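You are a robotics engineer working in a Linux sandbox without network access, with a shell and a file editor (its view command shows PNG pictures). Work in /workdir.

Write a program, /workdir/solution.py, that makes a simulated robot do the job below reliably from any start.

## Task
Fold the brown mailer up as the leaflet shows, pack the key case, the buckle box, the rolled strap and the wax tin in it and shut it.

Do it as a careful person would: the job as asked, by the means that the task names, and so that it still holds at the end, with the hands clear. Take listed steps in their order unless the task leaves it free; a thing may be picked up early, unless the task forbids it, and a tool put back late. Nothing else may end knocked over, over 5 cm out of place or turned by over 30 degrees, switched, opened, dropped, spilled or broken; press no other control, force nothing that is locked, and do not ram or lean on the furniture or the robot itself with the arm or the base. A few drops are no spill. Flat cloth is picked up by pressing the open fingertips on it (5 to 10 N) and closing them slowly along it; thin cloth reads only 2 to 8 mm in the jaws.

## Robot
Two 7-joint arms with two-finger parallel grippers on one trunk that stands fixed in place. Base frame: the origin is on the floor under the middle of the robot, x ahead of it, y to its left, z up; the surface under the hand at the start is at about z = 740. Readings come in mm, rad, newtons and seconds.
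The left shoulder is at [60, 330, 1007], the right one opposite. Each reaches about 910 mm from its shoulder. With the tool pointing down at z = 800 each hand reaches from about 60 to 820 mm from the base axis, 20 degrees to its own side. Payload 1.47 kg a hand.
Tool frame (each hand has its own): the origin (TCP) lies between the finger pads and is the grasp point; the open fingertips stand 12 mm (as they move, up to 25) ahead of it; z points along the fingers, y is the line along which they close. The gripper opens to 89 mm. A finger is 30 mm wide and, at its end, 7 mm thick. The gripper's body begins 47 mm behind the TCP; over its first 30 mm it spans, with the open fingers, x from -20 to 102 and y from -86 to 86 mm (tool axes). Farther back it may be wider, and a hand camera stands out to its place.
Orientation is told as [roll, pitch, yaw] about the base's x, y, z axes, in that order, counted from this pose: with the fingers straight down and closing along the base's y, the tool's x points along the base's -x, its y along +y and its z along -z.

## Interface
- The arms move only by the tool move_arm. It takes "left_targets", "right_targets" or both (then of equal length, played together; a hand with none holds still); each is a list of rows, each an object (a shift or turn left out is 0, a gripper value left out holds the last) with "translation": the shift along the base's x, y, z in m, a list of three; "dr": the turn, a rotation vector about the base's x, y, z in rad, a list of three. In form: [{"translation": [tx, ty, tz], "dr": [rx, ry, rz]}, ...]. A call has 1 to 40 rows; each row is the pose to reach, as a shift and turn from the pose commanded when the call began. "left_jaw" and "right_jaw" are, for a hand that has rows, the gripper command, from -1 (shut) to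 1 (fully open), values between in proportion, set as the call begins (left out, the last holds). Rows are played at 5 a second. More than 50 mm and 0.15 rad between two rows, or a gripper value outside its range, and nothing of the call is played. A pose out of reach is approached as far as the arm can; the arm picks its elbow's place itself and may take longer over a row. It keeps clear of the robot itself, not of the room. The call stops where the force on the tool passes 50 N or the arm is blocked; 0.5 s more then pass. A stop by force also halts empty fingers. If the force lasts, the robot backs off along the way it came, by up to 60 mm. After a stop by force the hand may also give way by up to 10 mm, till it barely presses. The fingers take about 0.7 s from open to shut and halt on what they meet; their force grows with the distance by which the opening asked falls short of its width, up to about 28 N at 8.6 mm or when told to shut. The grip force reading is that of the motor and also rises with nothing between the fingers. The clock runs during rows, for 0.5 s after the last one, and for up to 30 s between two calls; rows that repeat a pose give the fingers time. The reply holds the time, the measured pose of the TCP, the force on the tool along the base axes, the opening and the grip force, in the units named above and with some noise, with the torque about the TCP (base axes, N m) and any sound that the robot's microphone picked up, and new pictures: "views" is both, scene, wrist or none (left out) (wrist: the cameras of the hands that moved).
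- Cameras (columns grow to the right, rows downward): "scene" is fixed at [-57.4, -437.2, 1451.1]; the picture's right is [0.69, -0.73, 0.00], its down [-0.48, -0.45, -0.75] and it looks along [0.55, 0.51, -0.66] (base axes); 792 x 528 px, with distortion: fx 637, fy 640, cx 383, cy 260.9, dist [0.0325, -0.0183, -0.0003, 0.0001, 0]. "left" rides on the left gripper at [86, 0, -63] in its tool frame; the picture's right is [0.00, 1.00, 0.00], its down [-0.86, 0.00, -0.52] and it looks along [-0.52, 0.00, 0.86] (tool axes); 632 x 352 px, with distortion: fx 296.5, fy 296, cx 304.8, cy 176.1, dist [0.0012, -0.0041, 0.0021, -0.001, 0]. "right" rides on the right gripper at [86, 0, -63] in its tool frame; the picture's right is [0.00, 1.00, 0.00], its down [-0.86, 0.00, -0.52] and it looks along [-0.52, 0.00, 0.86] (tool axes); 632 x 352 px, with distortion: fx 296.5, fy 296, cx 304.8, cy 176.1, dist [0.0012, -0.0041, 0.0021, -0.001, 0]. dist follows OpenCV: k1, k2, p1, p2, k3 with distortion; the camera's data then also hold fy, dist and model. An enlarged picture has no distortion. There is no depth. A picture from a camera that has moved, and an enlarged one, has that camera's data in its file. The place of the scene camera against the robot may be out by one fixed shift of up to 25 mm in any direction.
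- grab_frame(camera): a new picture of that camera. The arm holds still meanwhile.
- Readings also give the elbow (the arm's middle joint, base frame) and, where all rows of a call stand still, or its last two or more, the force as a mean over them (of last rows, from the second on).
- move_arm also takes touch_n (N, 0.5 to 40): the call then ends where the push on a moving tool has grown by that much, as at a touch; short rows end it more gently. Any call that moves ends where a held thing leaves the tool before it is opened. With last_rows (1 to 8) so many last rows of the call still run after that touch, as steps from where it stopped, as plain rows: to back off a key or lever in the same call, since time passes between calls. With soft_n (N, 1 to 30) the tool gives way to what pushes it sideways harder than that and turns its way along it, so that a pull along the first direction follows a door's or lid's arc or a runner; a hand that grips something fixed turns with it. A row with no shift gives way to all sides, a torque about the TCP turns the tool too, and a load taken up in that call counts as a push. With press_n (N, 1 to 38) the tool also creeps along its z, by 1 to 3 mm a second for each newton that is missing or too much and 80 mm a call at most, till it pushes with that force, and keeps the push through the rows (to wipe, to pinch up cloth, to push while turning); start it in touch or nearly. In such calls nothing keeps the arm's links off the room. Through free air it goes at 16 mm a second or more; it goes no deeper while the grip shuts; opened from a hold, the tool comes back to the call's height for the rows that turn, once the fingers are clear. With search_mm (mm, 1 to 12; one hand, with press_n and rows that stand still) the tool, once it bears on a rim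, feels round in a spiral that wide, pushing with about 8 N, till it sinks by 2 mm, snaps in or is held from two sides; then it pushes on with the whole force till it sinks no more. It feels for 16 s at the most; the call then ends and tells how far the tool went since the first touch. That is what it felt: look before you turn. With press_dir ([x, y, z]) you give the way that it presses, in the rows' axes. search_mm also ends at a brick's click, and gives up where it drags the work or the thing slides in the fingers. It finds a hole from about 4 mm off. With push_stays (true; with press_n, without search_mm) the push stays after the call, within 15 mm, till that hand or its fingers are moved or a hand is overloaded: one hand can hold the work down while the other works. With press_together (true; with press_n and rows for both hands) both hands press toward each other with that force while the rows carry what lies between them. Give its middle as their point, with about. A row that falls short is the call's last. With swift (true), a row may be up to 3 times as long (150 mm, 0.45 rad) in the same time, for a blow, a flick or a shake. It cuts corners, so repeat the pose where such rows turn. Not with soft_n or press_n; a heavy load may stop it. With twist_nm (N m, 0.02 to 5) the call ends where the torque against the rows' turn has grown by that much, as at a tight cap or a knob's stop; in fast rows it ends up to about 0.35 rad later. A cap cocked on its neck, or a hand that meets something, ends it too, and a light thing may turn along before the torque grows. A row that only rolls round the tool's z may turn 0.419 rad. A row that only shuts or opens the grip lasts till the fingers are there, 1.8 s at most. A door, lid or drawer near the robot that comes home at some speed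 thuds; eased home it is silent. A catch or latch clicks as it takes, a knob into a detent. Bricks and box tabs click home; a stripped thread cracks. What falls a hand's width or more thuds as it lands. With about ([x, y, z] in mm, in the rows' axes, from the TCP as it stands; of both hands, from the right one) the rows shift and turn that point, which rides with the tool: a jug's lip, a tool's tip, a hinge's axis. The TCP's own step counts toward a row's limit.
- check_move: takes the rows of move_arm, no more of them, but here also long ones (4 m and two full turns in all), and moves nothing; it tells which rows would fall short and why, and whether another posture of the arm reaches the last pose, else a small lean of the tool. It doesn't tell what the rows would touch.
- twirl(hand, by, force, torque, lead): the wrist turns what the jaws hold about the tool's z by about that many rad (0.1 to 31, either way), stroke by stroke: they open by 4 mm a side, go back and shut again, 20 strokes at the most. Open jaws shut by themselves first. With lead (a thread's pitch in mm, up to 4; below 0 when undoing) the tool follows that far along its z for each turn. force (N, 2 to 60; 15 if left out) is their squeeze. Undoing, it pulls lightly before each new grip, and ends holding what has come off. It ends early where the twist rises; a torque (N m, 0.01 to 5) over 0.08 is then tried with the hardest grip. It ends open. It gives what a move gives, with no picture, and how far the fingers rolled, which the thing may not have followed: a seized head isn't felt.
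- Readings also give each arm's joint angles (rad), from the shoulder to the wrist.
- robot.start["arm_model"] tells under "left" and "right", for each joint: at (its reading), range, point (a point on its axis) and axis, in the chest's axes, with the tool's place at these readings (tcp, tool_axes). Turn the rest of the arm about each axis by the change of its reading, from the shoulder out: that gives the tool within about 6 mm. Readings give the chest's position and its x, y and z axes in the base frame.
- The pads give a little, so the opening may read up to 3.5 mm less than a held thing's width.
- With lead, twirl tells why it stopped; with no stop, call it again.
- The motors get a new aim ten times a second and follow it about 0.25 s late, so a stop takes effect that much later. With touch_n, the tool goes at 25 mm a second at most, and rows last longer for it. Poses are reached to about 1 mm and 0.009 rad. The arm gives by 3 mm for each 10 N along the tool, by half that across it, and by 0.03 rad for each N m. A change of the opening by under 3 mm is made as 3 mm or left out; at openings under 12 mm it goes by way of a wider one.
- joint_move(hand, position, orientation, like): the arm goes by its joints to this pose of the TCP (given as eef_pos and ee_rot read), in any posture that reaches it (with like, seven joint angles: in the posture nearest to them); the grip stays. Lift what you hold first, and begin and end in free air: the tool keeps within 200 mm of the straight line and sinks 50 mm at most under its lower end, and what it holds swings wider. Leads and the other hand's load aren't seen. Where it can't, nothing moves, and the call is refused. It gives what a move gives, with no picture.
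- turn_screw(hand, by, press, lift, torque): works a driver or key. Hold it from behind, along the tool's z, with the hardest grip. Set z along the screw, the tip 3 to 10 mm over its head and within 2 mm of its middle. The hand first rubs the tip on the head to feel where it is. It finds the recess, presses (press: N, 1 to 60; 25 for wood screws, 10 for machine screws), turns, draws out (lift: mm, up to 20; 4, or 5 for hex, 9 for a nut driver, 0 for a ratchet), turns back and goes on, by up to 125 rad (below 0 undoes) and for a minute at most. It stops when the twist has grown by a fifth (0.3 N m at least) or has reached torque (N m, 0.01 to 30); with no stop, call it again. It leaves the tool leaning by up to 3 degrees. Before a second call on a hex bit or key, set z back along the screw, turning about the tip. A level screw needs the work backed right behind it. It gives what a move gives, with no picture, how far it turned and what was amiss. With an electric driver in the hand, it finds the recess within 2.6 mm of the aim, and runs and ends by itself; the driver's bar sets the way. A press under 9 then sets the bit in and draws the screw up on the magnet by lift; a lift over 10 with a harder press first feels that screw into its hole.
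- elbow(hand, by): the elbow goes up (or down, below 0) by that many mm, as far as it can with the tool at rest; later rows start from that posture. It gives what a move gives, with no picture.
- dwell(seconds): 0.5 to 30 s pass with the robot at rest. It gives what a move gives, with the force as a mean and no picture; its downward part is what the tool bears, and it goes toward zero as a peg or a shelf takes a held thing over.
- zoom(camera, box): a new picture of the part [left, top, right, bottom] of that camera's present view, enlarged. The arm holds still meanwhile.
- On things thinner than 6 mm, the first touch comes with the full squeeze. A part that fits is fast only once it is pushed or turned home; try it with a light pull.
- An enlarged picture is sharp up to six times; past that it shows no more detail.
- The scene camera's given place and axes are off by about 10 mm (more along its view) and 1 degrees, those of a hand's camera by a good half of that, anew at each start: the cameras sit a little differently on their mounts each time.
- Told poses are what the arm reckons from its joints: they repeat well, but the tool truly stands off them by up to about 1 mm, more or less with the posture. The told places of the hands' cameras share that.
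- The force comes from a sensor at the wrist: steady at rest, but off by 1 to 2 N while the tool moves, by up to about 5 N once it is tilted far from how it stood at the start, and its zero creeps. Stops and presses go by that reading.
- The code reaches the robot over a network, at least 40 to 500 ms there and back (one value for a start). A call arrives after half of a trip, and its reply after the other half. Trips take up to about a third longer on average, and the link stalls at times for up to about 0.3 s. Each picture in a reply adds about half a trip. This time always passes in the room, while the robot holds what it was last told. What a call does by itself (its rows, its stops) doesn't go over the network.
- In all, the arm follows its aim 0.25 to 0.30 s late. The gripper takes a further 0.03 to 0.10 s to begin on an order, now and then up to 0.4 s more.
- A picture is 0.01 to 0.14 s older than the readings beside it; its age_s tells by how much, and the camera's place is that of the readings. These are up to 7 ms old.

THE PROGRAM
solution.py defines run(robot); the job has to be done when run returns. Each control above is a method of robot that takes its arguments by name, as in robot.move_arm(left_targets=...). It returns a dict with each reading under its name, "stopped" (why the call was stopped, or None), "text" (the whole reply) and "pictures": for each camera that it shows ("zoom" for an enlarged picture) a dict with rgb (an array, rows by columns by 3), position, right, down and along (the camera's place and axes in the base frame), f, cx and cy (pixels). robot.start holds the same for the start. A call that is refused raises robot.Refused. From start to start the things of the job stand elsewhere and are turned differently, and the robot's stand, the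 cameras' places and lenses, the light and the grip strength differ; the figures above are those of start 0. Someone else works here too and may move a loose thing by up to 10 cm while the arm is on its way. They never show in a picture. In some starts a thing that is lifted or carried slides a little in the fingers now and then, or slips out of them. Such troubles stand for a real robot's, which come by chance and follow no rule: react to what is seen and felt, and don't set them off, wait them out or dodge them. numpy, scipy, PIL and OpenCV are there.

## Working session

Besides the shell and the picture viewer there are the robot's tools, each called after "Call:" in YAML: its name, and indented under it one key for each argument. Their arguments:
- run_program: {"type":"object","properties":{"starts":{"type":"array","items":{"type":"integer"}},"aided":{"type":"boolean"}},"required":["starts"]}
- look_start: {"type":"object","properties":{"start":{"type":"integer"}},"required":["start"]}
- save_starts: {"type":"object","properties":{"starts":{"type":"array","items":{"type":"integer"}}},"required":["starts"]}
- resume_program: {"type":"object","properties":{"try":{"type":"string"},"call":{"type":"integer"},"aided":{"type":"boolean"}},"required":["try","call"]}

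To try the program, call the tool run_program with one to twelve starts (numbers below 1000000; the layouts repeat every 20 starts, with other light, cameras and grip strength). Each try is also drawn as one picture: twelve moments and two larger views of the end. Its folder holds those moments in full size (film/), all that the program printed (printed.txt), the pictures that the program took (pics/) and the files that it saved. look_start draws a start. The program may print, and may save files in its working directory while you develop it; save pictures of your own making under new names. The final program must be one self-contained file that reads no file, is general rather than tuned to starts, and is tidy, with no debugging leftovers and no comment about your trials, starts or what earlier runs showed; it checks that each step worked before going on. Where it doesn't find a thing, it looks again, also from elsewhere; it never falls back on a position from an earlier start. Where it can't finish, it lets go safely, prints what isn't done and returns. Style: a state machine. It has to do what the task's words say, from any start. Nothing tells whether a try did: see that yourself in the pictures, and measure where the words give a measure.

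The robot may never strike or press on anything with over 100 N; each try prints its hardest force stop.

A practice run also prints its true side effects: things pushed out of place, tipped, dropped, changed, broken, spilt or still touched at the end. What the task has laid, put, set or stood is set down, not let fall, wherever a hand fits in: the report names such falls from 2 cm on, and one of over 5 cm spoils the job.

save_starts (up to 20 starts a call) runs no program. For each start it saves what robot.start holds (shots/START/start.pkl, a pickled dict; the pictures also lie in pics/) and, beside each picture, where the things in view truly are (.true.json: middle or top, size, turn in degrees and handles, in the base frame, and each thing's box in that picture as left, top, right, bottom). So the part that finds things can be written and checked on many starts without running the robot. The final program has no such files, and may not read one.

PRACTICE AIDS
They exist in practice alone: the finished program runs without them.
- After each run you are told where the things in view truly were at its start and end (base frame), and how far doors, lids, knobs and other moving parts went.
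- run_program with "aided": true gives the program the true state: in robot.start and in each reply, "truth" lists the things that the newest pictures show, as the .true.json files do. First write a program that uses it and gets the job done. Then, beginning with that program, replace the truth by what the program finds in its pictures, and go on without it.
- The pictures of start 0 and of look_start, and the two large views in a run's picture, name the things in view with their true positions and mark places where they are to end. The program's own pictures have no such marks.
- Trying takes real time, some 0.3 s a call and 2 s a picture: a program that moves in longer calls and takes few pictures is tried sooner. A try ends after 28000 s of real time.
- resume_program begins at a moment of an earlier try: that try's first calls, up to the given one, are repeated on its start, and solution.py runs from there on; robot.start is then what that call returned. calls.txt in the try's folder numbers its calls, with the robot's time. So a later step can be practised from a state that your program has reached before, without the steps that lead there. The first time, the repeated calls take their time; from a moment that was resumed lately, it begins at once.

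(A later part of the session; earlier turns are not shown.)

```bash
cd /workdir; sed -n 1,340p src/e_job.py
```

```text
# ---------------------------------------------------------------- the job


class Job:
    """A state machine: the first state whose aim is not met is the one that runs.

    Each state looks before it touches anything. If the mailer is not as the last state should have left it, or
    something does not feel right, the hands withdraw, the mailer is measured anew and the states take it from there.
    """

    TRIES = 4

    def __init__(self, robot):
        self.robot, self.arms = robot, Arms(robot)
        self.mounts = {name: np.zeros(6) for name in HAND.values()}
        self.mailer = self.room = None
        self.places = {}  # the place chosen for each station
        self.unseen = {}  # the former angle of each crease that was folded since the last look
        self.goods, self.packed, self.held = {}, set(), None
        self.board = vec(470, -210)
        self.checked = set()

    def states(self):
        """name: (what it does, whether its aim is met)"""
        def over(least, *creases):
            return self.mailer is not None and all(self.mailer.angles[name] > least for name in creases)

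        def at(station):
            place = self.places.get(id(station))
            return place is not None and (abs(self.mailer.place - place) < (25, 25, 5)).all()

        formed, winged = over(85, "left inner", "right inner"), over(80, "left wing", "right wing") and over(30, "lid")
        states = {
            "survey the table": (self.survey, self.room is not None),
            "place the blank": (self.drag, at(FOR_WALLS) or over(6, "back")),
            "raise the back wall": (self.back_wall, over(60, "back")),
            "raise the front wall": (self.front_wall, over(75, "front")),
            "place it for the sides": (partial(self.shift, FOR_SIDES), at(FOR_SIDES) or formed)}
        for side, name in HAND.items():
            states[f"fold the {name} ears in"] = partial(self.ears, side), over(60, name + " front ear", name + " back ear")
        for side, name in HAND.items():
            states[f"lift the {name} side"] = partial(self.lift_side, side), over(9, name + " outer")
        for side, name in HAND.items():
            states[f"roll the {name} side in"] = partial(self.roll_side, side), over(85, name + " inner")
            if side == LEFT:
                states["tip the lid back"] = self.tip_lid, not over(2, "lid") or "goods" in self.checked
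        states["place it for packing"] = partial(self.shift, FOR_LID), at(FOR_LID) or winged
        for name in GOODS:
            states[f"pack the {name}"] = partial(self.pack, name), name in self.packed
        states.update({
            "check the goods": (self.check_goods, "goods" in self.checked),
            "fold the wings in": (self.wings, winged),
            "fold the tuck": (self.crease_tuck, over(35, "tuck")),
            "shut the lid": (self.shut, over(85, "lid") and "lid" in self.checked),
            "check the box": (self.check_box, "box" in self.checked)})
        return states

    def undone(self):
        return [name for name, (_, met) in self.states().items() if not met]

    def run(self):
        tries, lost = Counter(), False
        while (undone := self.undone()) and max(tries.values(), default=0) < self.TRIES:
            state = "recover" if lost else undone[0]
            try:
                (self.recover if lost else self.states()[state][0])()
                tries[state] += state in self.undone()
                lost = False
            except (Trouble, self.robot.Refused) as trouble:
                print(f"{state}: {trouble}")
                tries[state] += 1
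                lost = True
        if undone:
            self.withdraw()
            print("Not done: " + ", ".join(undone))

    # ------------------------------------------------------------ looking

    def view(self, name):
        picture = self.robot.grab_frame(camera=name)["pictures"][name]
        view = View(name, picture, self.mounts.get(name, np.zeros(6)))
        for side in (side for side in HAND if HAND[side] == name):
            own = tool_pose(self.arms.last, side)(finger_corners(self.arms.opening(side)))
            view.kind[view.cover(map(view.outline, own)) > 0] = 0  # the fingers mirror the table's green
        if self.room is not None:
            view.kind[(view.kind > 0) & ~self.room.behind(view)] = 0  # other things are brown, too
        if "wax tin" in self.packed:
            tin = self.mailer.frame(rims(GOODS["wax tin"]) * 1.4 + vec(*GOODS["wax tin"].spot[:2], 0))
            view.kind[(view.kind < 0) & (view.cover([view.outline(tin)]) > 0)] = 0  # it is as green as the table
        return view

    def views(self):
        return [self.view(name) for name in self.mounts]

    def adopt(self, mailer):
        self.mailer = mailer
        self.arms.reframe(mailer.frame)

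    def expect(self, angles):
        """Notes how creases should now stand; the next look checks it."""
        self.unseen = {**{name: self.mailer.angles[name] for name in angles}, **self.unseen}
        self.mailer = self.mailer.changed(angles)

    def look(self, views):
        """Measures the mailer, and checks that it has the shape expected."""
        mailer, unsure = fit(self.mailer, views)
        if unsure > 2 or mailer.misfit(views) > 0.04:
            raise Trouble("the mailer is not as expected")
        for name, former in self.unseen.items():
            if mailer.changed({name: former}).overlap(views) > mailer.overlap(views) + 300:
                raise Trouble(f"the {name} crease did not fold")
        self.unseen = {}
        self.adopt(mailer)

    def look_from(self, side, pose):
        self.arms.swing_to(side, pose, pose)
        self.arms.dwell(0.5)
        return self.view(HAND[side])

    def step_aside(self, *sides):
        """Takes hands up and out to their sides, unless they are high up there already."""
        aims = {side: aim for side, aim in self.arms.aim.items() if side in sides and min(aim.p[2], 2 * side * aim.p[1]) < 260}
        if aims:
            self.arms.move({side: [above(aim), aside(side, aim)] for side, aim in aims.items()})

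    def overview(self):
        """What the hands see from their posts."""
        self.step_aside(*HAND)
        return [self.look_from(side, post(side)) for side in HAND]

    def survey(self):
        """Finds the blank, sets the hands' cameras true on its outline and maps the free table."""
        scene = [self.view("scene")]
        middle = find_blank(scene + self.views()).frame(vec(60, 0, 0))
        self.arms.reframe(level_pose(np.clip(middle[0], 440, 520), np.clip(middle[1], 150, 240), TABLE, 15))
        views = [self.look_from(side, post(side)) for side in HAND]
        for side in HAND:
            views.append(self.look_from(side, viewing(np.zeros(3), lean(side * Y, 12), X, 400)))
            views.append(self.look_from(side, viewing(np.zeros(3), lean(side * Y, 8), -side * Y, 440)))
            self.arms.swing_to(side, post(side), post(side))
        mounts = dict(self.mounts)
        mailer, unsure = fit(find_blank(views[:2]), views, mounts, (14, 12, 5, 2))
        if unsure > 2 or mailer.misfit(views) > 0.04:
            raise Trouble("the blank was not found")
        self.mounts, self.room = mounts, Room(views, mailer)
        self.adopt(mailer)

    def measure(self):
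        """Measures the mailer's place and shape anew, from both posts."""
        views = self.overview()
        mailer = max((search(self.mailer.moved(self.mailer.place + (x, y, 0)), views, 16)
                      for x, y in ((0, 0), (70, 0), (-70, 0), (0, 70), (0, -70))), key=lambda m: m.overlap(views))
        for _ in range(2):
            for name in PANELS:
                if name in self.unseen:
                    now = mailer.angles[name]
                    mailer = max((mailer.changed({name: angle}) for angle in (now, *np.arange(-20, 96, 4))),
                                 key=lambda m: m.overlap(views) + 60 * (m.angles[name] == now))
            mailer = search(mailer, views, 4)
        mailer, unsure = fit(mailer, views)
        if unsure > 2 or mailer.misfit(views) > 0.08:
            raise Trouble("the mailer was not found")
        self.unseen = {}
        self.adopt(mailer)

    def withdraw(self):
        """Lets go and draws both hands back and up."""
        arms = self.arms
        arms.move({side: arms.pose(side) for side in HAND}, step=5, hold=1)
        if self.held:
            self.set_down(arms.aim[RIGHT].p[2] - 20)
        for side in HAND:
            if 1.5 < arms.opening(side) < 25:
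                arms.open(side, arms.opening(side) + 12)
        back = {side: aim - aim.R[:, 2] * 45 for side, aim in arms.aim.items() if aim.p[2] < 260}
        if back:
            arms.move(back, step=15)
            arms.move({side: above(pose, 180) for side, pose in back.items()})

    def recover(self):
        if self.mailer is not None:
            self.withdraw()
            self.measure()

    def approach(self, goals, jaws):
        """Looks from afar, takes the hands round the outside to above their goals, looks again and lowers them."""
        arms, views = self.arms, self.overview()
        self.look(views)
        for side, goal in goals.items():
            arms.swing_to(side, aside(side, goal), goal)
        arms.move({side: above(goal) for side, goal in goals.items()}, jaws, hold=1)
        self.look(views + self.views())
        arms.move(goals)

    # ------------------------------------------------------------ moving the mailer

    def goal_frame(self, station):
        """Chooses the mailer's place at a station, and gives the way there in its present frame."""
        place = self.places[id(station)] = self.room.choose(self.mailer.place, station)
        goal = self.mailer.frame.inverse() @ self.mailer.moved(place).frame
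        return place, [Pose().towards(goal, part) for part in sweep(0, 1, 0.1)]

    def drag(self):
        """Slides the flat blank along with a fingertip in each of two opposite notches."""
        arms = self.arms
        self.approach({side: in_notch(side, 8, 15) for side in HAND}, {LEFT: 0, RIGHT: 0})
        place, way = self.goal_frame(FOR_WALLS)
        arms.move({side: [in_notch(side, 8, -1), in_notch(side, 0.5, -1)] for side in HAND}, step=5, hold=1)
        arms.move({side: [frame @ in_notch(side, 0.5, -1) for frame in way] for side in HAND}, step=15, hold=1)
        self.adopt(self.mailer.moved(place))
        arms.move({side: [in_notch(side, 6, 2), in_notch(side, 6, 60)] for side in HAND}, step=20)

    def shift(self, station):
        """Slides the mailer along by its front wall."""
        arms, grip = self.arms, fingers(vec(-64.5, 30, 30), lean(-X, 1), -Y)
        self.approach({RIGHT: grip + Z * 55}, {RIGHT: 34})
        place, way = self.goal_frame(station)
        arms.move({RIGHT: grip}, step=15, hold=1)
        arms.grip([RIGHT], 1.5, 5)
        arms.move({RIGHT: [frame @ grip for frame in way]}, step=10, hold=1)
        self.adopt(self.mailer.moved(place))
        arms.open(RIGHT, 24)
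        arms.move({RIGHT: grip + Z * 70})

    # ------------------------------------------------------------ folding

    def pry(self, side, pose, inward, along, squeeze, resistance, last, ease):
        """Lifts a flat panel by the friction of a finger that is pressed against its edge.

        `pose`, `inward` and `along` give, for each angle, the finger's pose, the way it presses and the way it goes.
        """
        arms, off, extra, done = self.arms, pose(0) - inward(0) * 8, 0, 0

        def wanted(angle):
            return squeeze * np.interp(angle, [18, 40], [1, ease])

        def pushing(angle, down=0):
            force = (wanted(angle) + extra) * inward(angle) + resistance * min(angle / 15, 1) * along(angle)
            return arms.bearing(side, pose(angle) + sunk, force - Z * down)

        def felt(angle):
            return (free - arms.force(side)) @ inward(angle)

        arms.move({side: [off + Z * 10, off + Z * 2]}, step=8, hold=3)
        free = arms.force(side)
        arms.move({side: off - Z * 2}, step=1, hold=3)
        sunk = Z * (arms.pose(side).p[2] - off.p[2])  # where the table really is
        arms.move({side: [off.towards(pose(0), 0.3) + sunk - Z, pushing(0, 2.5), pushing(0, 1)]}, step=4, hold=3)
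        for _ in range(4):
            if abs(squeeze - felt(0)) < 0.1 * squeeze:
                break
            extra += np.clip(1.3 * (squeeze - felt(0)), -4, 5)
            arms.move({side: pushing(0, 1)}, step=4, hold=3)
        for stop in sorted({3, 7, 13, 22, 33, last}):
            arms.move({side: [pushing(angle) for angle in sweep(done, stop, 1 if stop < 10 else 2)]}, hold=3)
            if felt(stop) < 1.2:
                raise Trouble("the finger slipped off the edge")
            extra, done = extra + np.clip(wanted(stop) - felt(stop), -2, 3), stop
        arms.dwell(3)

    def back_wall(self):
        """Pries the lid and the back wall up, then bends the wall past upright so that it stays."""
        arms, edge = self.arms, folded("lid", self.mailer.angles)(vec(235, 0, 0))
        angle = np.degrees(np.arctan2(edge[2], edge[0] - 64))
        floor, flap = standing(-35, 0, vec(-1, -0.3, 0), 25, vec(0.3, 1, 0)), standing(-15, -198, -Y, 15, X)
        start = at_wing_edge(0, 180) + Z * 10 if angle < 3 else behind_lid(angle, 190)
        self.approach({LEFT: start, RIGHT: floor + Z * 14}, {LEFT: PRY_OPENING, RIGHT: 0})
        arms.press(RIGHT, floor, vec(2, 0, -28))
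        self.expect({"back": 74, "lid": 6})
        if angle < 3:
            self.pry(LEFT, at_wing_edge, lambda a: -vec(cos(a), 0.3, sin(a)), lambda a: vec(-sin(a), 0, cos(a)),
                     8, 1.5, 33, 0.8)
            angle = 8
            arms.move({LEFT: [at_wing_edge(a, np.interp(a, [8, 16, 30], [182, 172, 170])) for a in sweep(33, angle, 3)]
                       + [behind_lid(angle, 190)]}, hold=1)
        arms.move({LEFT: behind_lid(angle, 172)}, step=6, hold=1)
        arms.move({LEFT: [behind_lid(a) for a in sweep(angle, 106, 3)]}, hold=10)
        arms.move({LEFT: [behind_lid(a) for a in sweep(106, 38, 6)]})
        arms.move({RIGHT: [floor, floor + Z * 20, floor + vec(-20, -198, 20), flap + Z * 20]}, step=30)
        arms.press(RIGHT, flap, -Z * 28)
        arms.move({LEFT: [behind_lid(a) for a in sweep(38, 138, 3.2)]}, hold=1)
        arms.dwell(5)
        arms.move({LEFT: [behind_lid(a) for a in sweep(138, 60, 6)]}, hold=1)
        arms.move({LEFT: [behind_lid(60), behind_lid(60) + vec(0, 130, 30)], RIGHT: [flap, flap + Z * 60]})

    def front_wall(self):
        """Pries the front wall up, pushes it upright and then presses it far over so that it stays."""
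        arms, angle = self.arms, self.mailer.angles["front"]
        floor, flap = standing(8, 84, Y, 33, Y), standing(24, 150, Y, 25, Y)
        first = max(angle - 8, 16)

        def pushing(a, share=1):
            force = vec(np.interp(a, [0, 90, 125], [0, 4, 2]), 0, np.interp(a, [0, 90, 125], [4.5, 0, -4]))
            return arms.bearing(RIGHT, at_front_edge(a, 62, np.interp(a, [20, 100], [13, 10]), 20), share * force)

        def pressing(a, share=1):
            way = unit(vec(sin(a), 0, cos(a) - np.interp(a, [90, 140], [0, 0.6])))
            return arms.bearing(RIGHT, on_front_wall(a), share * np.interp(a, [45, 90, 135, 152], [0, 4, 7, 14]) * way)

        start = at_front_edge(0, 70) + Z * 10 if angle < 16 else at_front_edge(first, 72, 0, 20)
        self.approach({LEFT: floor + Z * 14, RIGHT: start}, {LEFT: 0, RIGHT: PRY_OPENING})
        self.expect({"front": 89})
        if angle < 16:
            arms.press(LEFT, floor, vec(-6, 0, -30))
            self.pry(RIGHT, at_front_edge, lambda a: vec(cos(a), 0, -sin(a)), lambda a: vec(sin(a), 0, cos(a)),
                     13, 4, 48, 0.85)
            arms.move({RIGHT: [at_front_edge(a, np.interp(a, [20, 34, 48], [70, 61, 59])) for a in sweep(48, 20, 4)]})
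        arms.move({RIGHT: at_front_edge(first, 68, 13, 20)}, hold=2)
        arms.move({LEFT: [floor, floor + Z * 14, flap + Z * 14]}, step=25)
        arms.press(LEFT, flap, vec(-2, 0, -30))
        arms.move({RIGHT: [pushing(a) for a in sweep(first, 105, 3)]}, hold=5)
        arms.move({RIGHT: [pushing(a, 0.3) for a in sweep(105, 50, 8)] + [pushing(50, 0) + vec(-25, 0, 45)]})
        arms.move({RIGHT: [pressing(38) + Z * 50, pressing(38) + Z * 45, pressing(38)]}, {RIGHT: 0}, step=15)
        arms.move({RIGHT: [pressing(a) for a in (*sweep(38, 128, 4), *sweep(128, 151, 1.5))]}, hold=1)
        arms.dwell(8)
        arms.move({RIGHT: [pressing(a, 0.3) for a in sweep(151, 70, 5)]}, hold=1)
        arms.move({RIGHT: [on_front_wall(70), on_front_wall(70) + Z * 70],
                   LEFT: [flap, flap + Z * 15, flap + vec(-20, 90, 60)]})
        self.mailer = self.mailer.changed({"left front ear": -19, "right front ear": -19})

    def ears(self, side):
        """Bends each ear of one side far in, so that it springs back to about square."""
        arms, floor = self.arms, on_floor(-side)
        self.approach({side: on_ear(side, "front", 87, -38, 47, 4) + side * Y * 60, -side: floor + Z * 14},
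                      {LEFT: 0, RIGHT: 0})
        arms.press(-side, floor, -Z * 25)
        for wall, wall_angle, first in (("front", 87, -38), ("back", 74, -22)):
            tip = partial(on_ear, side, wall, wall_angle)
            self.expect({f"{HAND[side]} {wall} ear": 80})
            if wall == "back":
                arms.move({side: tip(first, 47, 4) + side * Y * 75 + Z * 10}, hold=1)
            arms.move({side: tip(first, 47, 4)}, step=20)
            arms.move({side: [tip(a, np.interp(a, [0, 40], [47, 42])) for a in sweep(first, 143, 5)]}, hold=2)
            arms.dwell(4)
            arms.move({side: [tip(a) for a in sweep(143, 55, 10)] + [tip(55) + side * Y * 85]}, hold=1)
        arms.move({-side: [floor, floor + Z * 15]})

    def lift_side(self, side):
        """Pries a side flap up until it keeps enough of a slope for a finger to get under it."""
```

```bash
cd /workdir; sed -n 340,660p src/e_job.py
```

```text
        """Pries a side flap up until it keeps enough of a slope for a finger to get under it."""
        arms, edge, wall = self.arms, partial(at_side_edge, side), astride_front(side)
        over = wall + vec(-6, 0, 80)
        self.approach({side: edge(0) + vec(-8, 0, 12), -side: over}, {side: 0, -side: 34})
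        arms.move({-side: [wall.towards(over, 0.25), wall + Z * 1.5]}, step=15, hold=1)
        arms.grip([-side], 1.5, 5)
        twisted = Pose(wall.p, turn(Z, 0.6 * side) @ wall.R)  # against the turn that the prying gives the mailer
        arms.move({-side: arms.bearing(-side, twisted, vec(-3, 0, -21))}, step=5, hold=1)
        self.expect({HAND[side] + " outer": 17})
        self.pry(side, edge, lambda a: X, lambda a: vec(0, -side * sin(a), cos(a)), 8.7, 1.7, 42, 0.9)
        arms.move({side: [arms.bearing(side, edge(a), X * np.interp(a, [18, 30], [0, 5])) for a in sweep(42, 18, 4)]
                   + [edge(18) - X * 10]})
        arms.move({side: edge(18) + vec(-10, side * 60, 0), -side: wall + Z}, step=25, hold=1)
        arms.open(-side, 24)
        arms.move({-side: over})

    def roll_side(self, side):
        """Raises a side wall, rolls its inner wall over the ears and presses its tabs into the floor."""
        arms, name, floor = self.arms, HAND[side], on_floor(-side)
        self.approach({side: under_side(side, 10, 150), -side: floor + Z * 14}, {LEFT: 0, RIGHT: 0})
        arms.press(-side, floor, -Z * 25)
        self.expect({name + " outer": 90, name + " top": 88, name + " inner": 92})
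        arms.move({side: [under_side(side, a, np.interp(a, [40, 75], [113, 118])) for a in (10, *sweep(10, 78, 4))]
                   + [rolling(side, 0, 0, 35)]}, step=15, hold=1)
        arms.move({side: rolling(side, 0, 60, 35)}, {side: 60}, hold=1)
        arms.move({side: [rolling(side, a, 60, np.interp(a, [0, 85], [35, 30])) for a in sweep(0, 85, 5)]}, hold=2)
        if first := self.mailer.angles[HAND[-side] + " inner"] < 85:
            self.square_walls(-side)
        for angle, opening, tilt in ((108, 53, 20), (125, 46, 12), (140, 40, 6), (150, 34, 0)):
            arms.move({side: rolling(side, angle, opening, tilt, 85)}, {side: opening}, step=4, hold=3)
        arms.move({side: across_side(side, 93, 25)}, {side: 26}, step=2, hold=3)
        if first:
            arms.move({-side: arms.pose(-side) + Z * 25}, step=5)
        for out, height in ((96, 26), (98, 28), (99.5, 30), (99.5, 32)):
            arms.move({side: across_side(side, out, height)}, {side: 0}, step=1, hold=6)
            if arms.opening(side) < 11:
                break
        arms.move({side: across_side(side, 99.5, 23)}, step=2, hold=8)
        if not 7 < arms.opening(side) < 11:
            raise Trouble(f"the {name} wall is {arms.opening(side):.1f} mm thick")
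        top = across_side(side, 98, 72.5)
        arms.move({side: across_side(side, 99.5, 26)}, {side: 30}, hold=2)
        arms.move({side: top + Z * 16}, step=15, hold=1)
        arms.move({side: top + Z * 14}, {side: 0}, hold=1)
        arms.press(side, top, -Z * 22)
        arms.dwell(2)
        arms.move({side: [top, top + Z * 5, top + Z * 60]}, step=20)
        arms.move({-side: [arms.pose(-side) + Z * height for height in (0, 8, 90)]}, step=20)
        self.mailer = self.mailer.changed({"front": 88.5, "back": 88.5, name + " front ear": 90, name + " back ear": 90})

    def square_walls(self, side):
        """Draws the front and back walls upright by the ears of one side, so that the other side can roll over."""
        arms = self.arms
        arms.move({side: [on_floor(side) + Z * height for height in (0, 5, 85)]}, step=25)
        for wall, first, force in (("front", 84, 3), ("back", 70, 6)):
            tip = partial(over_ear, side, wall)
            arms.move({side: [tip(first, 25), tip(first, 3)]}, step=25, hold=1)
            arms.move({side: [arms.bearing(side, tip(a), -Z * np.interp(a - first, [0, 4], [0, force]))
                              for a in sweep(first, 87.5, 1.5)]}, hold=3)
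            if wall == "front":
                arms.move({side: [tip(88, 3), tip(88, 30)]}, step=15)

    def tip_lid(self):
        """Bends the lid backwards until it rests clear of the box's opening."""
        arms, wall, angle = self.arms, on_side_wall(LEFT), self.mailer.angles["lid"] + 10
        self.approach({LEFT: wall + Z * 14, RIGHT: before_lid(angle)}, {LEFT: 0, RIGHT: 0})
        arms.press(LEFT, wall, -Z * 20)
        self.expect({"lid": -6})
        arms.move({RIGHT: [before_lid(a) for a in sweep(angle, -27, 2.5)]}, hold=10)
        arms.move({RIGHT: [before_lid(a) for a in sweep(-27, 12, 4)]})
        arms.move({LEFT: [wall, wall + Z * 10, wall + Z * 60]}, step=20)

    # ------------------------------------------------------------ packing

    def find_goods(self, name):
        """Looks down on the board, and on its surroundings if need be, until this thing is found."""
        near = self.goods.pop(name).p[:2] if name in self.goods else self.board
        self.arms.open(RIGHT, 89)
        for shift in ((0, 0), (110, 0), (-110, 0), (0, 170), (0, -120)):
            spot = np.clip(near + shift, (310, -350), (640, 120))
            pose = viewing(vec(*spot, TABLE) + X * 30, lean(-X, 8), -X, 380)
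            view = self.look_from(RIGHT, self.arms.frame.inverse() @ pose)
            found = {other: find_good(GOODS[other], view, spot) for other in GOODS if other not in self.packed}
            self.goods.update({other: pose for other, pose in found.items() if pose})
            if found[name]:
                return
        raise Trouble(f"the {name} is not to be seen")

    def grip_yaw(self, name):
        """The thing's yaw, of those that it looks the same at, that suits the wrist and leaves the fingers room."""
        good, pose = GOODS[name], self.goods[name]
        best = np.degrees(np.arctan2(pose.p[1] + 330, pose.p[0] - 60)) - 112
        if good.length != good.width:
            return best + (pose.yaw - best + 90) % 180 - 90
        others = [self.goods[other](rims(GOODS[other])).mean(0) for other in self.goods.keys() - self.packed - {name}]
        tips = both_sides([(0, good.width / 2 + 18)])

        def room(yaw):
            ends = level_pose(*pose.p, yaw)([(x, y, 10) for x, y in tips])
            return min([60, *(np.linalg.norm(ends - other, axis=1).min() for other in others)]) + yaw / 100

        return max(best + np.arange(-75, 76, 15), key=room)

    def pick(self, name):
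        """Grips a thing and lifts it a little. Returns its place in the mailer's frame (x, y, z, yaw)."""
        arms, good, grip = self.arms, GOODS[name], on_good(GOODS[name])

        def place():
            return vec(*arms.frame.inverse()(self.goods[name].p), self.grip_yaw(name) - arms.frame.yaw)

        for attempt in range(3):
            if attempt:
                self.find_goods(name)
            pose = level_pose(*place()) @ grip
            arms.swing_to(RIGHT, pose + Z * 130, pose)
            views = []
            for height in (90, 32):
                arms.move({RIGHT: level_pose(*place()) @ grip + Z * height}, {RIGHT: good.width + 20}, hold=2)
                views.append(self.view("right"))
                pose, share = place_good(good, views, self.goods[name])
                if share < 0.7:
                    break
                self.goods[name] = pose
            else:
                break
        else:
            raise Trouble(f"the {name} is not where it was seen")
        pose = level_pose(*place()) @ grip
        arms.move({RIGHT: pose + Z * 28}, hold=1)
        arms.move({RIGHT: pose}, step=5, hold=1, touch_n=6)
        if arms.pose(RIGHT).p[2] > pose.p[2] + 6:
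            raise Trouble(f"the fingers came down on the {name}")
        arms.grip([RIGHT], good.width - 4, good.width + 3)
        self.held = name
        self.carry([pose + Z * 30], 10)
        return place()

    def carry(self, way, step):
        self.arms.move({RIGHT: way}, step=step, hold=2, carrying=True)
        name = self.held
        if self.arms.opening(RIGHT) < GOODS[name].width - 4 or "held thing left" in (self.arms.last["stopped"] or ""):
            self.held = None
            del self.goods[name]
            self.board = tool_pose(self.arms.last, RIGHT).p[:2]
            raise Trouble(f"the {name} slipped out")

    def set_down(self, depth, shove=0):
        """Lowers what is held until it touches, by `depth` at the most, slides it along X and lets go of it."""
        arms = self.arms
        arms.move({RIGHT: arms.aim[RIGHT] - Z * depth}, step=max(1.5, depth / 30), touch_n=3, carrying=True)
        rest = arms.pose(RIGHT) + vec(shove, 0, 0.5)
        if shove:
            arms.move({RIGHT: [rest - X * shove, rest]}, step=2, hold=1)
        arms.move({RIGHT: rest}, {RIGHT: GOODS[self.held].width + 5}, hold=3)
        self.held = None
        arms.move({RIGHT: [rest + Z * 25, rest + Z * 90]}, step=15)

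    def bring(self, name):
        """Takes a thing into the box, allowing for how far it has slid in the fingers."""
        arms, good, grip = self.arms, GOODS[name], on_good(GOODS[name])
        start = self.pick(name)
        x, y, yaw = good.spot
        wait = vec(min(x, 0), -200, 80, yaw)
        self.carry([level_pose(*(start + (wait - start) * part + vec(0, 0, 30 * (1 - part), 0))) @ grip
                    for part in sweep(0, 1, 0.25)], 25)
        self.look(self.views())
        self.carry([level_pose(x, y, 84, yaw) @ grip], 25)
        held, share = fit_good(good, [self.view("right")], arms.frame @ arms.pose(RIGHT) @ grip.inverse(), (4, 0, 4, 0))
        slide = (arms.frame.inverse()(held.p) - vec(x, y, 84)) * (share > 0.5)
        self.carry([level_pose(*(vec(x, y, height) - slide), yaw) @ grip for height in (84, CARD + 10)], 25)
        self.set_down(16, good.end[0] - x)
        self.goods[name] = arms.frame @ level_pose(good.end[0], y, CARD, yaw)

    def pack(self, name):
        arms, good = self.arms, GOODS[name]
        self.step_aside(*HAND)
        arms.swing_to(LEFT, post(LEFT), post(LEFT))
        if name not in self.goods:
            self.find_goods(name)
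        if (abs(arms.frame.inverse()(self.goods[name].p)[:2]) > (64, 100)).any():  # unless it has fallen in
            self.bring(name)
        self.packed.add(name)
        if good.end[1] != good.spot[1]:
            self.push(name)

    def push(self, name):
        """Pushes a thing towards its side of the box."""
        arms, good, high = self.arms, GOODS[name], vec(-30, 0, 130)
        end, way = good.end[1], np.sign(good.end[1])
        start = partial(beside_good, good, arms.frame.inverse()(self.goods[name].p)[1] - way * 6)
        arms.move({RIGHT: [Pose(high, arms.aim[RIGHT].R), Pose(high, start(0).R), start(32)]}, {RIGHT: 16}, hold=1)
        arms.move({RIGHT: start(6)}, step=4, touch_n=5)
        if arms.pose(RIGHT).p[2] > start(12).p[2]:
            raise Trouble(f"the fingers found no room beside the {name}")
        arms.move({RIGHT: beside_good(good, end, 6)}, step=4, hold=2)
        arms.move({RIGHT: [beside_good(good, end - way * 5, height) for height in (6, 100)]}, step=25)
        self.goods[name] = arms.frame @ level_pose(*good.end, CARD, 0)

    def check_goods(self):
        """Looks into the box: each thing must be seen on its floor."""
        arms = self.arms
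        over = fingers(vec(-12, 12, 125), Z, Y)
        arms.move({RIGHT: [Pose((-30, 0, 135), arms.aim[RIGHT].R), Pose((-30, 0, 135), over.R), over]}, {RIGHT: 0}, hold=2)
        view = self.view("right")
        for name, good in GOODS.items():
            if fit_good(good, [view], self.goods[name], (8, 8, 0, 4))[1] < 0.3:
                self.packed.remove(name)
                del self.goods[name]
        if len(self.packed) == len(GOODS):
            self.checked.add("goods")

    # ------------------------------------------------------------ shutting

    def wings(self):
        """Folds both wings, steers them into the box and presses the lid down far enough to keep them there."""
        arms, off = self.arms, -100 * sin(self.mailer.angles["lid"]) * X
        self.approach({side: on_wing(side, 0, 0, 15, 50) + off for side in HAND}, {LEFT: 40, RIGHT: 40})
        arms.move({side: on_wing(side, 0, 0, 15) + off for side in HAND}, step=20, hold=1)
        arms.move({side: on_wing(side, 0, 0, 15) for side in HAND}, step=5, hold=1)
        arms.grip(HAND, 1.5, 5)
        self.expect({"lid": 51, "left wing": 88, "right wing": 88})
        down = 3 * Z  # keeps the box on the table, or the goods would creep forwards
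        arms.move({side: [on_wing(side, a, 0, 15) - down * min(1, a / 10) for a in sweep(0, 100, 5)] for side in HAND}, hold=2)
        for side in HAND:
            arms.open(side, 12)
            arms.move({side: on_wing(side, 100)}, hold=1)
            arms.grip([side], 1.5, 5)
        arms.move({side: [on_wing(side, 100, a) - down * min(1.3, a / 6) for a in sweep(0, 45, 3)] for side in HAND}, hold=2)
        arms.move({side: [on_wing(side, a, 45) - Z for a in sweep(100, 91, 3)] for side in HAND}, hold=1)
        for side in HAND:
            clear = on_wing(side, 90, 45, 2, 28)
            arms.move({side: on_wing(side, 91, 45)}, {side: 14}, hold=3)
            arms.move({side: [clear, clear + side * Y * 70, fingers(vec(-10, side * 190, 170), Z, X)]}, step=15, hold=1)
            if side == LEFT:
                over = on_lid(42, 95, 30, 35)
                arms.move({LEFT: [over + vec(0, 130, 20), over, on_lid(42, 95, 30, 5)]}, {LEFT: 0}, step=20)
                arms.move({LEFT: [on_lid(a, 95, 30) for a in (43, 45)]}, step=3, hold=2)
        arms.move({LEFT: [on_lid(a, 67 / sin(a), 30) for a in sweep(45, 72, 1.5)]}, hold=5)
        arms.move({LEFT: [on_lid(a, 67 / sin(a), 30) for a in sweep(72, 42, 3)] + [on_lid(42, 100, 30, 35)]}, hold=2)

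    def brace(self, right):
        """Sets the left hand against the back of the box, while the right one goes to a pose beside it."""
        arms = self.arms
        if np.linalg.norm(arms.aim[LEFT].p - behind_box().p) > 10:
            arms.move({LEFT: Pose(behind_box(30).p + Z * 120, arms.aim[LEFT].R)}, {LEFT: 56})
            arms.swing_to(LEFT, behind_box(25) + Z * 110, behind_box())
            arms.swing_to(RIGHT, *right)
            self.look(self.views())
            arms.move({LEFT: [behind_box(12) + Z * 60, behind_box(12)]}, step=20, hold=1)
            arms.move({LEFT: behind_box(-3)}, step=3, hold=2)
            self.adopt(self.mailer.moved((*self.mailer.frame(-3 * X)[:2], self.mailer.place[2])))
        else:
            arms.swing_to(RIGHT, *right)
            self.look(self.views())

    def braced(self, force):
        return self.arms.bearing(LEFT, behind_box(), -X * force)

    def crease_tuck(self):
        """Pinches the tuck and twists it over, pushing it towards the lid so that the lid stays where it is."""
        arms, lid = self.arms, 46

        def pinch(angle, force):
            return arms.bearing(RIGHT, on_tuck(lid, angle), force * vec(sin(lid), 0, -cos(lid)))

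        self.brace((on_tuck(lid, 0, 130), on_tuck(lid, 45)))
        arms.move({RIGHT: [on_tuck(lid, 0, 45), on_tuck(lid, 0)]}, {RIGHT: 50}, step=15, hold=1)
        arms.grip([RIGHT], 1.5, 5)
        self.expect({"tuck": 52})
        arms.move({RIGHT: pinch(0, 6), LEFT: self.braced(6 * sin(lid))}, step=2, hold=3)
        arms.move({RIGHT: [pinch(a, 6) for a in sweep(0, 96, 3)]}, hold=3)
        arms.dwell(3)
        back = [(a, np.interp(a, [52, 75], [0, 6])) for a in sweep(96, 52, 4)]
        arms.move({RIGHT: [pinch(a, force) for a, force in back],
                   LEFT: [self.braced(force * sin(lid)) for _, force in back]}, hold=2)
        arms.move({RIGHT: on_tuck(lid, 52)}, {RIGHT: 24}, hold=4)
        arms.move({RIGHT: [on_tuck(lid, 52, 45), on_tuck(lid, 52, 130)]}, step=20)
        self.mailer = self.mailer.changed({"lid": lid})

    def shut(self):
        """Bends the tuck under, steers it in behind the front wall and presses the lid home."""
        arms = self.arms
        keys = np.array([(44, 50, 44, 0), (52, 66, 43, 1), (55, 85, 41, 3), (56, 112, 38, 4.5), (63, 112, 36, 4.5),
                         (71, 104, 33, 4), (75, 101, 29, 4)])  # lid, tuck, radius of the fingertip on the tuck, force
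        first = astride_tuck(*keys[0, :3])
        self.brace((first + vec(0, -150, 60), astride_tuck(58, 90, 40)))
        arms.move({RIGHT: [first + Z * 40, first + Z * 5]}, {RIGHT: 54}, step=25)
        self.expect({"lid": 90, "tuck": 89})
        for start, end in zip(keys, keys[1:]):
            way = [start + (end - start) * part for part in sweep(0, 1, 3 / (abs(end - start) @ (2, 1, 0, 0)))]
            arms.move({RIGHT: [arms.bearing(RIGHT, astride_tuck(lid, tuck, radius),
                                            force * lid_panel("tuck", lid, tuck).R[:, 2])
                               for lid, tuck, radius, force in way],
                       LEFT: [self.braced(max(0, -force * cos(lid + tuck) - 2)) for lid, tuck, _, force in way]}, hold=2)
        last = lid_panel("lid", keys[-1, 0]).inverse() @ astride_tuck(*keys[-1, :3])
        rear = last(vec(0, -27 * np.sign(last.R[0, 1]), tip_reach(54)))
        way = [fingers(lid_panel("lid", lid)(rear), lean(X, tilt), -Y, 54, X) for lid, tilt in ((75, 0), (76, 10), (83, 8))]
        arms.move({LEFT: [behind_box(10), behind_box(10) + Z * 90, behind_box(10) + vec(-60, 240, 120)]}, step=25)
        arms.move({RIGHT: way}, step=3, hold=2)
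        arms.move({RIGHT: way[-1] + Z * 60}, step=8)
        arms.move({RIGHT: [on_lid(68, 108, -20, 25), on_lid(68, 108, -20, 3)]}, {RIGHT: 0}, step=20)
        arms.move({RIGHT: [on_lid(a, 108, -20) for a in (*sweep(68, 86, 2), *sweep(86, 93, 0.5))]}, hold=4)
        if (gap := arms.pose(RIGHT).p[2] - on_lid(90, 108, -20).p[2]) > 2:
            raise Trouble(f"the lid stays {gap:.0f} mm open")
        arms.move({RIGHT: [on_lid(90, 108, -20, gap) for gap in (10, 80)]}, step=15)
        self.checked.add("lid")

    def check_box(self):
        """Stands back, gives the lid time to spring open if it will, and measures it."""
        self.withdraw()
        self.arms.dwell(5)
        self.measure()
        if self.mailer.angles["lid"] > 85:
            self.checked.add("box")
```

```bash
cd /workdir; cat src/c_vision.py
```

```text
# ---------------------------------------------------------------- seeing


class View:
    """A picture, its camera and the colour of each pixel as hue shares that hardly change with the light."""

    def __init__(self, name, picture, mount=np.zeros(6)):
        self.name, self.mount = name, mount
        axes = np.column_stack([picture["right"], picture["down"], picture["along"]])
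        self.told = Pose(picture["position"], Rotation.from_matrix(axes).as_matrix())
        self.correct(mount)
        self.focus = vec(picture["f"], picture.get("fy", picture["f"]))
        self.middle, self.dist = vec(picture["cx"], picture["cy"]), picture.get("dist", np.zeros(5))
        rgb = cv2.GaussianBlur(picture["rgb"].astype(np.float32), (0, 0), 0.7)
        red, green, blue = np.moveaxis(rgb, 2, 0)
        total, self.warmth = red + green + blue + 1, red - green
        self.red, self.yellow, self.light = 100 * self.warmth / total, 100 * (green - blue) / total, total / 260
        self.lit = total > 75
        table = self.lit & (abs(self.red + 10.5) < 6) & (abs(self.yellow - 6) < 7)
        if table.mean() > 0.05:  # the green table serves as a colour card
            self.red -= np.median(self.red[table]) + 10.5
            self.yellow -= np.median(self.yellow[table]) - 6
            self.light /= np.median(self.light[table])
        card = self.lit & (self.red > 2.5) & (self.red < 15) & (self.yellow > 4.5) & (self.yellow < 15)
        table = self.lit & (abs(self.red + 10.5) < 5.5) & (abs(self.yellow - 6) < 5.5)
        self.kind = card.astype(np.float32) - table  # 1 card, -1 table, 0 anything else

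    def correct(self, error):
        """Corrects the camera's told place by a shift and a turn in its own axes."""
        self.camera = self.told @ Pose(error[:3], cv2.Rodrigues(np.radians(error[3:]))[0])

    def project(self, points):
        seen = self.camera.inverse()(points)
        flat = np.clip(seen[..., :2] / np.maximum(seen[..., 2:], 5), -6, 6)
        r2 = np.minimum((flat ** 2).sum(-1, keepdims=True), 2)
        k1, k2, p1, p2, k3 = self.dist
        skew = 2 * flat * (flat @ vec(p2, p1))[..., None] + r2 * vec(p2, p1)
        return (flat * (1 + r2 * (k1 + r2 * (k2 + r2 * k3))) + skew) * self.focus + self.middle

    def outline(self, points):
        return cv2.convexHull(self.project(points).astype(np.float32))[:, 0]

    def cover(self, outlines):
        """The pixels that polygons cover."""
        mask = np.zeros(self.kind.shape, np.uint8)
        for outline in outlines:
            cv2.fillPoly(mask, [np.round(outline * 8).astype(np.int32)], 1, shift=3)
        return mask


def sample(image, pixels):
    pixels = pixels.astype(np.float32)
    return cv2.remap(image, pixels[..., 0], pixels[..., 1], cv2.INTER_LINEAR, borderValue=0)


def climb(score, start, steps, halvings):
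    """The values near `start` with the highest score, by steps along each of them in turn."""
    best, top, steps = np.array(start, float), score(np.array(start, float)), np.diag(steps).astype(float)
    for _ in range(halvings + 1):
        gained = True
        while gained:
            gained = False
            for step in (*steps, *-steps):
                while step.any() and (value := score(best + step)) > top:
                    best, top, gained = best + step, value, True
        steps /= 2
    return best, top


class TableMap:
    """A grid over the table, 4 mm to a cell."""

    CELL = 4.0
    CORNER = vec(60, -560)
    SHAPE = (240, 320)

    @classmethod
    def points(cls, height):
        cells = np.moveaxis(np.indices(cls.SHAPE), 0, -1)
        return np.dstack([cells * cls.CELL + cls.CORNER, np.full(cls.SHAPE, height)])

    @classmethod
    def cells(cls, points):
        """The (column, row) of each point."""
        return ((points[..., :2] - cls.CORNER) / cls.CELL)[..., ::-1]

    @classmethod
    def kinds(cls, views):
        """What each view shows at each cell."""
        return np.array([sample(view.kind, view.project(cls.points(TABLE))) for view in views])

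    @classmethod
    def hull(cls, region):
        if not region.any():
            raise Trouble("the table is not to be seen")
        outline = cv2.convexHull(np.argwhere(region)[:, ::-1].astype(np.int32))
        return cv2.fillConvexPoly(np.zeros(cls.SHAPE, np.uint8), outline, 1)

    @classmethod
    def table(cls, views):
        """The cells between those that the views show as table."""
        return cls.hull(cv2.blur(cls.kinds(views).sum(0), (9, 9)) < -0.8)

    @classmethod
    def peak(cls, values):
        return vec(*np.unravel_index(values.argmax(), values.shape)) * cls.CELL + cls.CORNER


def rim_samples(outline, spacing=7):
    """Points along a panel's outline, and the outward direction at each."""
    corners = np.array([(x, y, 0) for x, y in outline], float)
    ends = np.roll(corners, -1, axis=0)
    way = np.sign(np.cross(corners, ends)[:, 2].sum())
    points, normals = [], []
    for a, b in zip(corners, ends):
        count = int(np.linalg.norm(b - a) / spacing)
        points += [a + (b - a) * (k + 0.5) / count for k in range(count)]
        normals += [way * np.cross(unit(b - a), Z)] * count
    return np.array(points), np.array(normals)


RIMS = {name: rim_samples(panel[3]) for name, panel in PANELS.items()}
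FACES = {name: np.array([[(x, y, z) for x, y in panel[3]] for z in (0, CARD)]) for name, panel in PANELS.items()}


class Mailer:
    """Where the mailer is (x, y, yaw) and how far its creases are folded."""

    def __init__(self, place, angles):
        self.place, self.angles = np.array(place, float), dict(angles)
        self.frame = level_pose(*self.place[:2], TABLE, self.place[2])

    def changed(self, angles):
        return Mailer(self.place, {**self.angles, **angles})

    def moved(self, place):
        return Mailer(place, self.angles)

    def loose(self):
        """The creases that stand free, and by how many degrees each may be off."""
        play = {name: 4 for name, angle in self.angles.items() if abs(angle) > 3}
        if "back" in play or "lid" in play:
            play.update(dict.fromkeys(("back", "lid", "tuck", "left wing", "right wing"), 4))
        for name in HAND.values():
            if self.angles[name + " inner"] > 85:
                play = {crease: off for crease, off in play.items() if not crease.startswith(name) or "wing" in crease}
                play.update(front=1, back=1)
        return play

    @cached_property
    def panels(self):
        return {name: self.frame @ folded(name, self.angles) for name in PANELS}

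    def cover(self, view):
        faces = [face for name, pose in self.panels.items() for face in pose(FACES[name])]
        return view.cover(np.split(view.project(np.vstack(faces)), np.cumsum([len(face) for face in faces])[:-1]))

    def overlap(self, views):
        """The card that this shape covers in the pictures less the bare table that it covers, in pixels."""
        return sum(float(view.kind[self.cover(view) > 0].sum()) for view in views)

    def misfit(self, views):
        """The share of bare table among the pixels that this shape covers, give or take a few mm."""
        nudged = [self.moved(self.place + (x, y, 0)) for x in (-3, 3) for y in (-3, 3)]
        kinds = np.concatenate([view.kind[np.all([shape.cover(view) for shape in nudged], axis=0)] for view in views])
        return (np.sum(kinds < 0) + 100) / (np.sum(kinds != 0) + 100)

    def edges(self, view, reach):
        """Points of the outline against the table: (panel, point in the blank, outward in the picture, pixel seen)."""
        cover, steps, found = self.cover(view).astype(np.float32), np.arange(-reach - 3, reach + 3.1, 0.5), []
        for name, pose in self.panels.items():
            points, normals = RIMS[name]
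            eye = pose.inverse()(view.camera.p) - points
            # Where the dark cut edge shows, the outline seems to lie halfway down it.
            points = points + Z * CARD * np.where((eye * normals).sum(1) > 0, 0.5, eye[:, 2] > 0)[:, None]
            pixels = view.project(pose(points))
            along = view.project(pose(points + np.cross(normals, Z))) - pixels
            out = along[:, ::-1] * vec(1, -1) / (np.linalg.norm(along, axis=1, keepdims=True) + 1e-9)
            covered = sample(cover, pixels[:, None] + out[:, None] * vec(-4, -2, 2, 4)[:, None])
            way = covered @ vec(0.5, 0.5, -0.5, -0.5)
            line = pixels[:, None] + (out * np.sign(way)[:, None])[:, None] * steps[:, None]
            warmth, kind = sample(view.warmth, line), sample(view.kind, line)
            fall = (warmth[:, 3:-9] - warmth[:, 9:-3]) * (kind[:, 1:-11] > 0.5) * (kind[:, 12:] < -0.5)
            for row in np.flatnonzero((np.abs(way) > 0.9) & (fall.max(1) > 8)):
                near = slice(fall[row].argmax() + 2, fall[row].argmax() + 11)
                slope = np.maximum(-np.diff(warmth[row, near]), 0) ** 2
                offset = (steps[near][1:] - 0.5) @ slope / slope.sum()
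                normal = out[row] * np.sign(way[row])
                found.append((name, points[row], normal, pixels[row] + normal * offset))
        return found


def fit(mailer, views, mounts=None, reaches=(14, 6, 3, 2)):
    """Fits the mailer's place, its loose creases and, if given, the cameras' `mounts` to the outlines seen.

    Each view may be off a little more, as the arm is. Returns the mailer and how unsure its place is, in mm.
    """
    loose = mailer.loose()
    cameras, first = list(mounts or ()), 3 + len(loose)
    start = np.concatenate([mailer.place, [mailer.angles[name] for name in loose],
                            np.zeros(6 * len(views) + 6 * len(cameras))])
    doubt = vec(10, 10, 3, *loose.values(), *([0.6] * 3 + [0.1] * 3) * len(views),
                *([5] * 3 + [0.5] * 3) * len(cameras))

    @lru_cache(maxsize=4)
    def shape(*values):
        return mailer.moved(values[:3]).changed(dict(zip(loose, values[3:])))

    def apply(values):
        errors = values[first:].reshape(-1, 6)
        if cameras:
            mounts.update(zip(cameras, errors[len(views):]))
        for view, error in zip(views, errors):
            view.correct(error + (mounts[view.name] if cameras else view.mount))
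        return shape(*values[:first])

    def misses(values):
        poses = np.array([np.column_stack([pose.R, pose.p]) for pose in apply(values).panels.values()])
        return np.concatenate([((view.project(np.einsum("nij,nj->ni", poses[panel], points)) - seen) * out).sum(1)
                               for view, panel, points, out, seen in matches])

    values, spread = start.copy(), doubt
    for reach in reaches:
        matches = []
        for view in views:
            if found := apply(values).edges(view, reach):
                names, points, out, seen = zip(*found)
                matches.append((view, [list(PANELS).index(name) for name in names],
                                np.column_stack([points, np.ones(len(points))]), np.array(out), np.array(seen)))
        if not matches:
            break
        miss = misses(values)
        J = np.column_stack([(misses(values + 0.01 * step) - miss) / 0.01 for step in np.diag(doubt)])
        change = np.zeros(len(values))
        for _ in range(8):
            weight = 1 / (1 + ((miss + J @ change) / (reach / 3)) ** 2)
            covariance = np.linalg.inv(J.T @ (J * weight[:, None]) + np.eye(len(values)))
            change = -covariance @ (J.T @ (miss * weight) + (values - start) / doubt)
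        values, spread = values + change * doubt, np.sqrt(np.diag(covariance)) * doubt
    return apply(values), max(spread[:3] * vec(1, 1, 2.5))


def search(mailer, views, step):
    """Slides and turns the mailer's shape to where it covers most card."""
    return mailer.moved(climb(lambda place: mailer.moved(place).overlap(views), mailer.place,
                              (step, step, step / 4), int(np.log2(step / 2)))[0])


def find_blank(views):
    """The flat blank's rough place, from no more than the pictures."""
    card = np.clip(TableMap.kinds(views).sum(0), -0.3, 1) * TableMap.table(views)
    middle = TableMap.peak(cv2.GaussianBlur(card, (0, 0), 110 / TableMap.CELL))
    flat = dict.fromkeys(PANELS, 0.0)
    guesses = [Mailer((*middle - 57 * vec(cos(yaw), sin(yaw)), yaw), flat) for yaw in range(-180, 180, 15)]
    guesses.sort(key=lambda guess: -guess.overlap(views))
    return max((search(guess, views, 32) for guess in guesses[:3]), key=lambda guess: guess.overlap(views))


class Room:
    """How far each spot on the table is from anything that stands on it, and from its front edge."""

    def __init__(self, views, blank):
        bare = TableMap.kinds(views).min(0) < -0.9
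        free = bare.astype(np.uint8)
        for name, pose in blank.panels.items():
            outline = np.round(TableMap.cells(pose(FACES[name][0]))).astype(np.int32)
            cv2.polylines(cv2.fillPoly(free, [outline], 1), [outline], True, 1, 3)
        labels = cv2.connectedComponents(cv2.morphologyEx(free, cv2.MORPH_CLOSE, np.ones((3, 3))))[1]
        self.free = free = labels == labels[tuple(TableMap.cells(blank.frame.p).astype(int)[::-1])]
        inland = np.cumsum(TableMap.hull(bare & free), axis=0)
        self.clear, self.inland = self.depth(free | (inland < 8)), self.depth(inland > 0)

    @staticmethod
    def depth(region):
        """How deep each cell lies in the region; below zero outside it."""
        inside, outside = (cv2.distanceTransform(part.astype(np.uint8), cv2.DIST_L2, 5) for part in (region, ~region))
        return (inside - outside) * TableMap.CELL

    def behind(self, view):
        """The pixels that have free table for their backdrop."""
        pixels = np.moveaxis(np.indices(view.kind.shape)[::-1], 0, -1)
        rays = np.dstack([(pixels - view.middle) / view.focus, np.ones(view.kind.shape)]) @ view.camera.R.T
        spots = view.camera.p + rays * (TABLE - view.camera.p[2]) / np.minimum(rays[..., 2:], -0.05)
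        return sample(self.free.astype(np.float32), TableMap.cells(spots)) > 0.5

    def choose(self, start, station):
        """The place near the station's own that has the room it needs, also on the way there from `start`."""
        def lack(depth, place, points):
            cells = TableMap.cells(level_pose(*place[:2], TABLE, place[2])(points))
            return max(0, 15 - sample(depth, cells[None]).min()) ** 2

        def score(place):
            off = (place - station.place) / np.where(place < station.place, station.below, station.above)
            return -(off @ off + lack(self.inland, place, station.on_table) + lack(self.clear, place, station.needs)
                     + sum(lack(self.clear, start + (place - start) * part, station.sweeps) / 4 for part in (.3, .5, .7)))

        return max((climb(score, first, (16, 16, 4), 3) for first in (station.place, start)), key=lambda f: f[1])[0]


def good_pixels(good, view):
    """1 where the picture shows the thing's colour or its print, -1 elsewhere, 0 where it is too dark to tell."""
    mask = cv2.morphologyEx((view.lit & good.colour(view)).astype(np.uint8), cv2.MORPH_OPEN, np.ones((3, 3)))
    for outline in cv2.findContours(mask, cv2.RETR_EXTERNAL, cv2.CHAIN_APPROX_SIMPLE)[0]:
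        cv2.fillConvexPoly(mask, cv2.convexHull(outline), 1)
    return np.where(mask, 1, -1.0 * view.lit).astype(np.float32)


def fit_good(good, views, guess, steps):
    """The pose near `guess` (by x, y, z and yaw) that fits the thing's outlines, and the least share that agrees."""
    pixels, points = [good_pixels(good, view) for view in views], rims(good)

    def covered(values):
        pose = guess @ level_pose(*values)
        for view, image in zip(views, pixels):
            outline = view.outline(pose(points))
            yield image[view.cover([outline]) > 0].sum(), cv2.contourArea(outline) + 1

    steps = vec(*steps) * vec(1, 1, 1, good.length != good.width)
    values = climb(lambda values: sum(hits for hits, _ in covered(values)), np.zeros(4), steps, 4)[0]
    return guess @ level_pose(*values), min(hits / area for hits, area in covered(values))


def round_about(good, pose, view, image):
    """The mean of an image of the view just round a thing."""
    inner, outer = (view.cover([view.outline(pose(rims(good) * vec(size, size, 1)))]) for size in (1.2, 1.7))
    return image[outer > inner].sum() / (np.sum(outer > inner) + 1)


def place_good(good, views, guess):
    """The same for a thing that lies on the board or on the bare table."""
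    pose = fit_good(good, views, guess, (8, 8, 0, 8))[0]
    level = TABLE if round_about(good, pose, views[0], views[0].kind) < -0.4 else BOARD
    return fit_good(good, views, pose + Z * (level - pose.p[2]), (4, 4, 0, 4))


def find_good(good, view, near):
    """The pose of a thing on the table or the board, from one picture of the region `near` it, or None."""
    points, pixels = TableMap.points(BOARD + 15), good_pixels(good, view)
    seen = np.maximum(sample(pixels, view.project(points)), 0) * TableMap.table([view])
    blob = np.subtract(*(cv2.GaussianBlur(seen, (0, 0), size / TableMap.CELL) for size in (12, 30)))
    blob *= np.exp(-(np.linalg.norm(points[..., :2] - near[:2], axis=2) / 300) ** 2)
    for _ in range(3):
        spot = TableMap.peak(blob)
        fits = [place_good(good, [view], level_pose(*spot, BOARD, yaw))
                for yaw in ((0, 60, 120) if good.length != good.width else (0,))]
        pose, share = max(fits, key=lambda f: f[1])
        if share > 0.6 and round_about(good, pose, view, pixels) < -0.6 and np.linalg.norm(pose.p[:2] - spot) < 30:
            return pose
        blob[np.linalg.norm(points[..., :2] - spot, axis=2) < 45] = 0
    return None
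```

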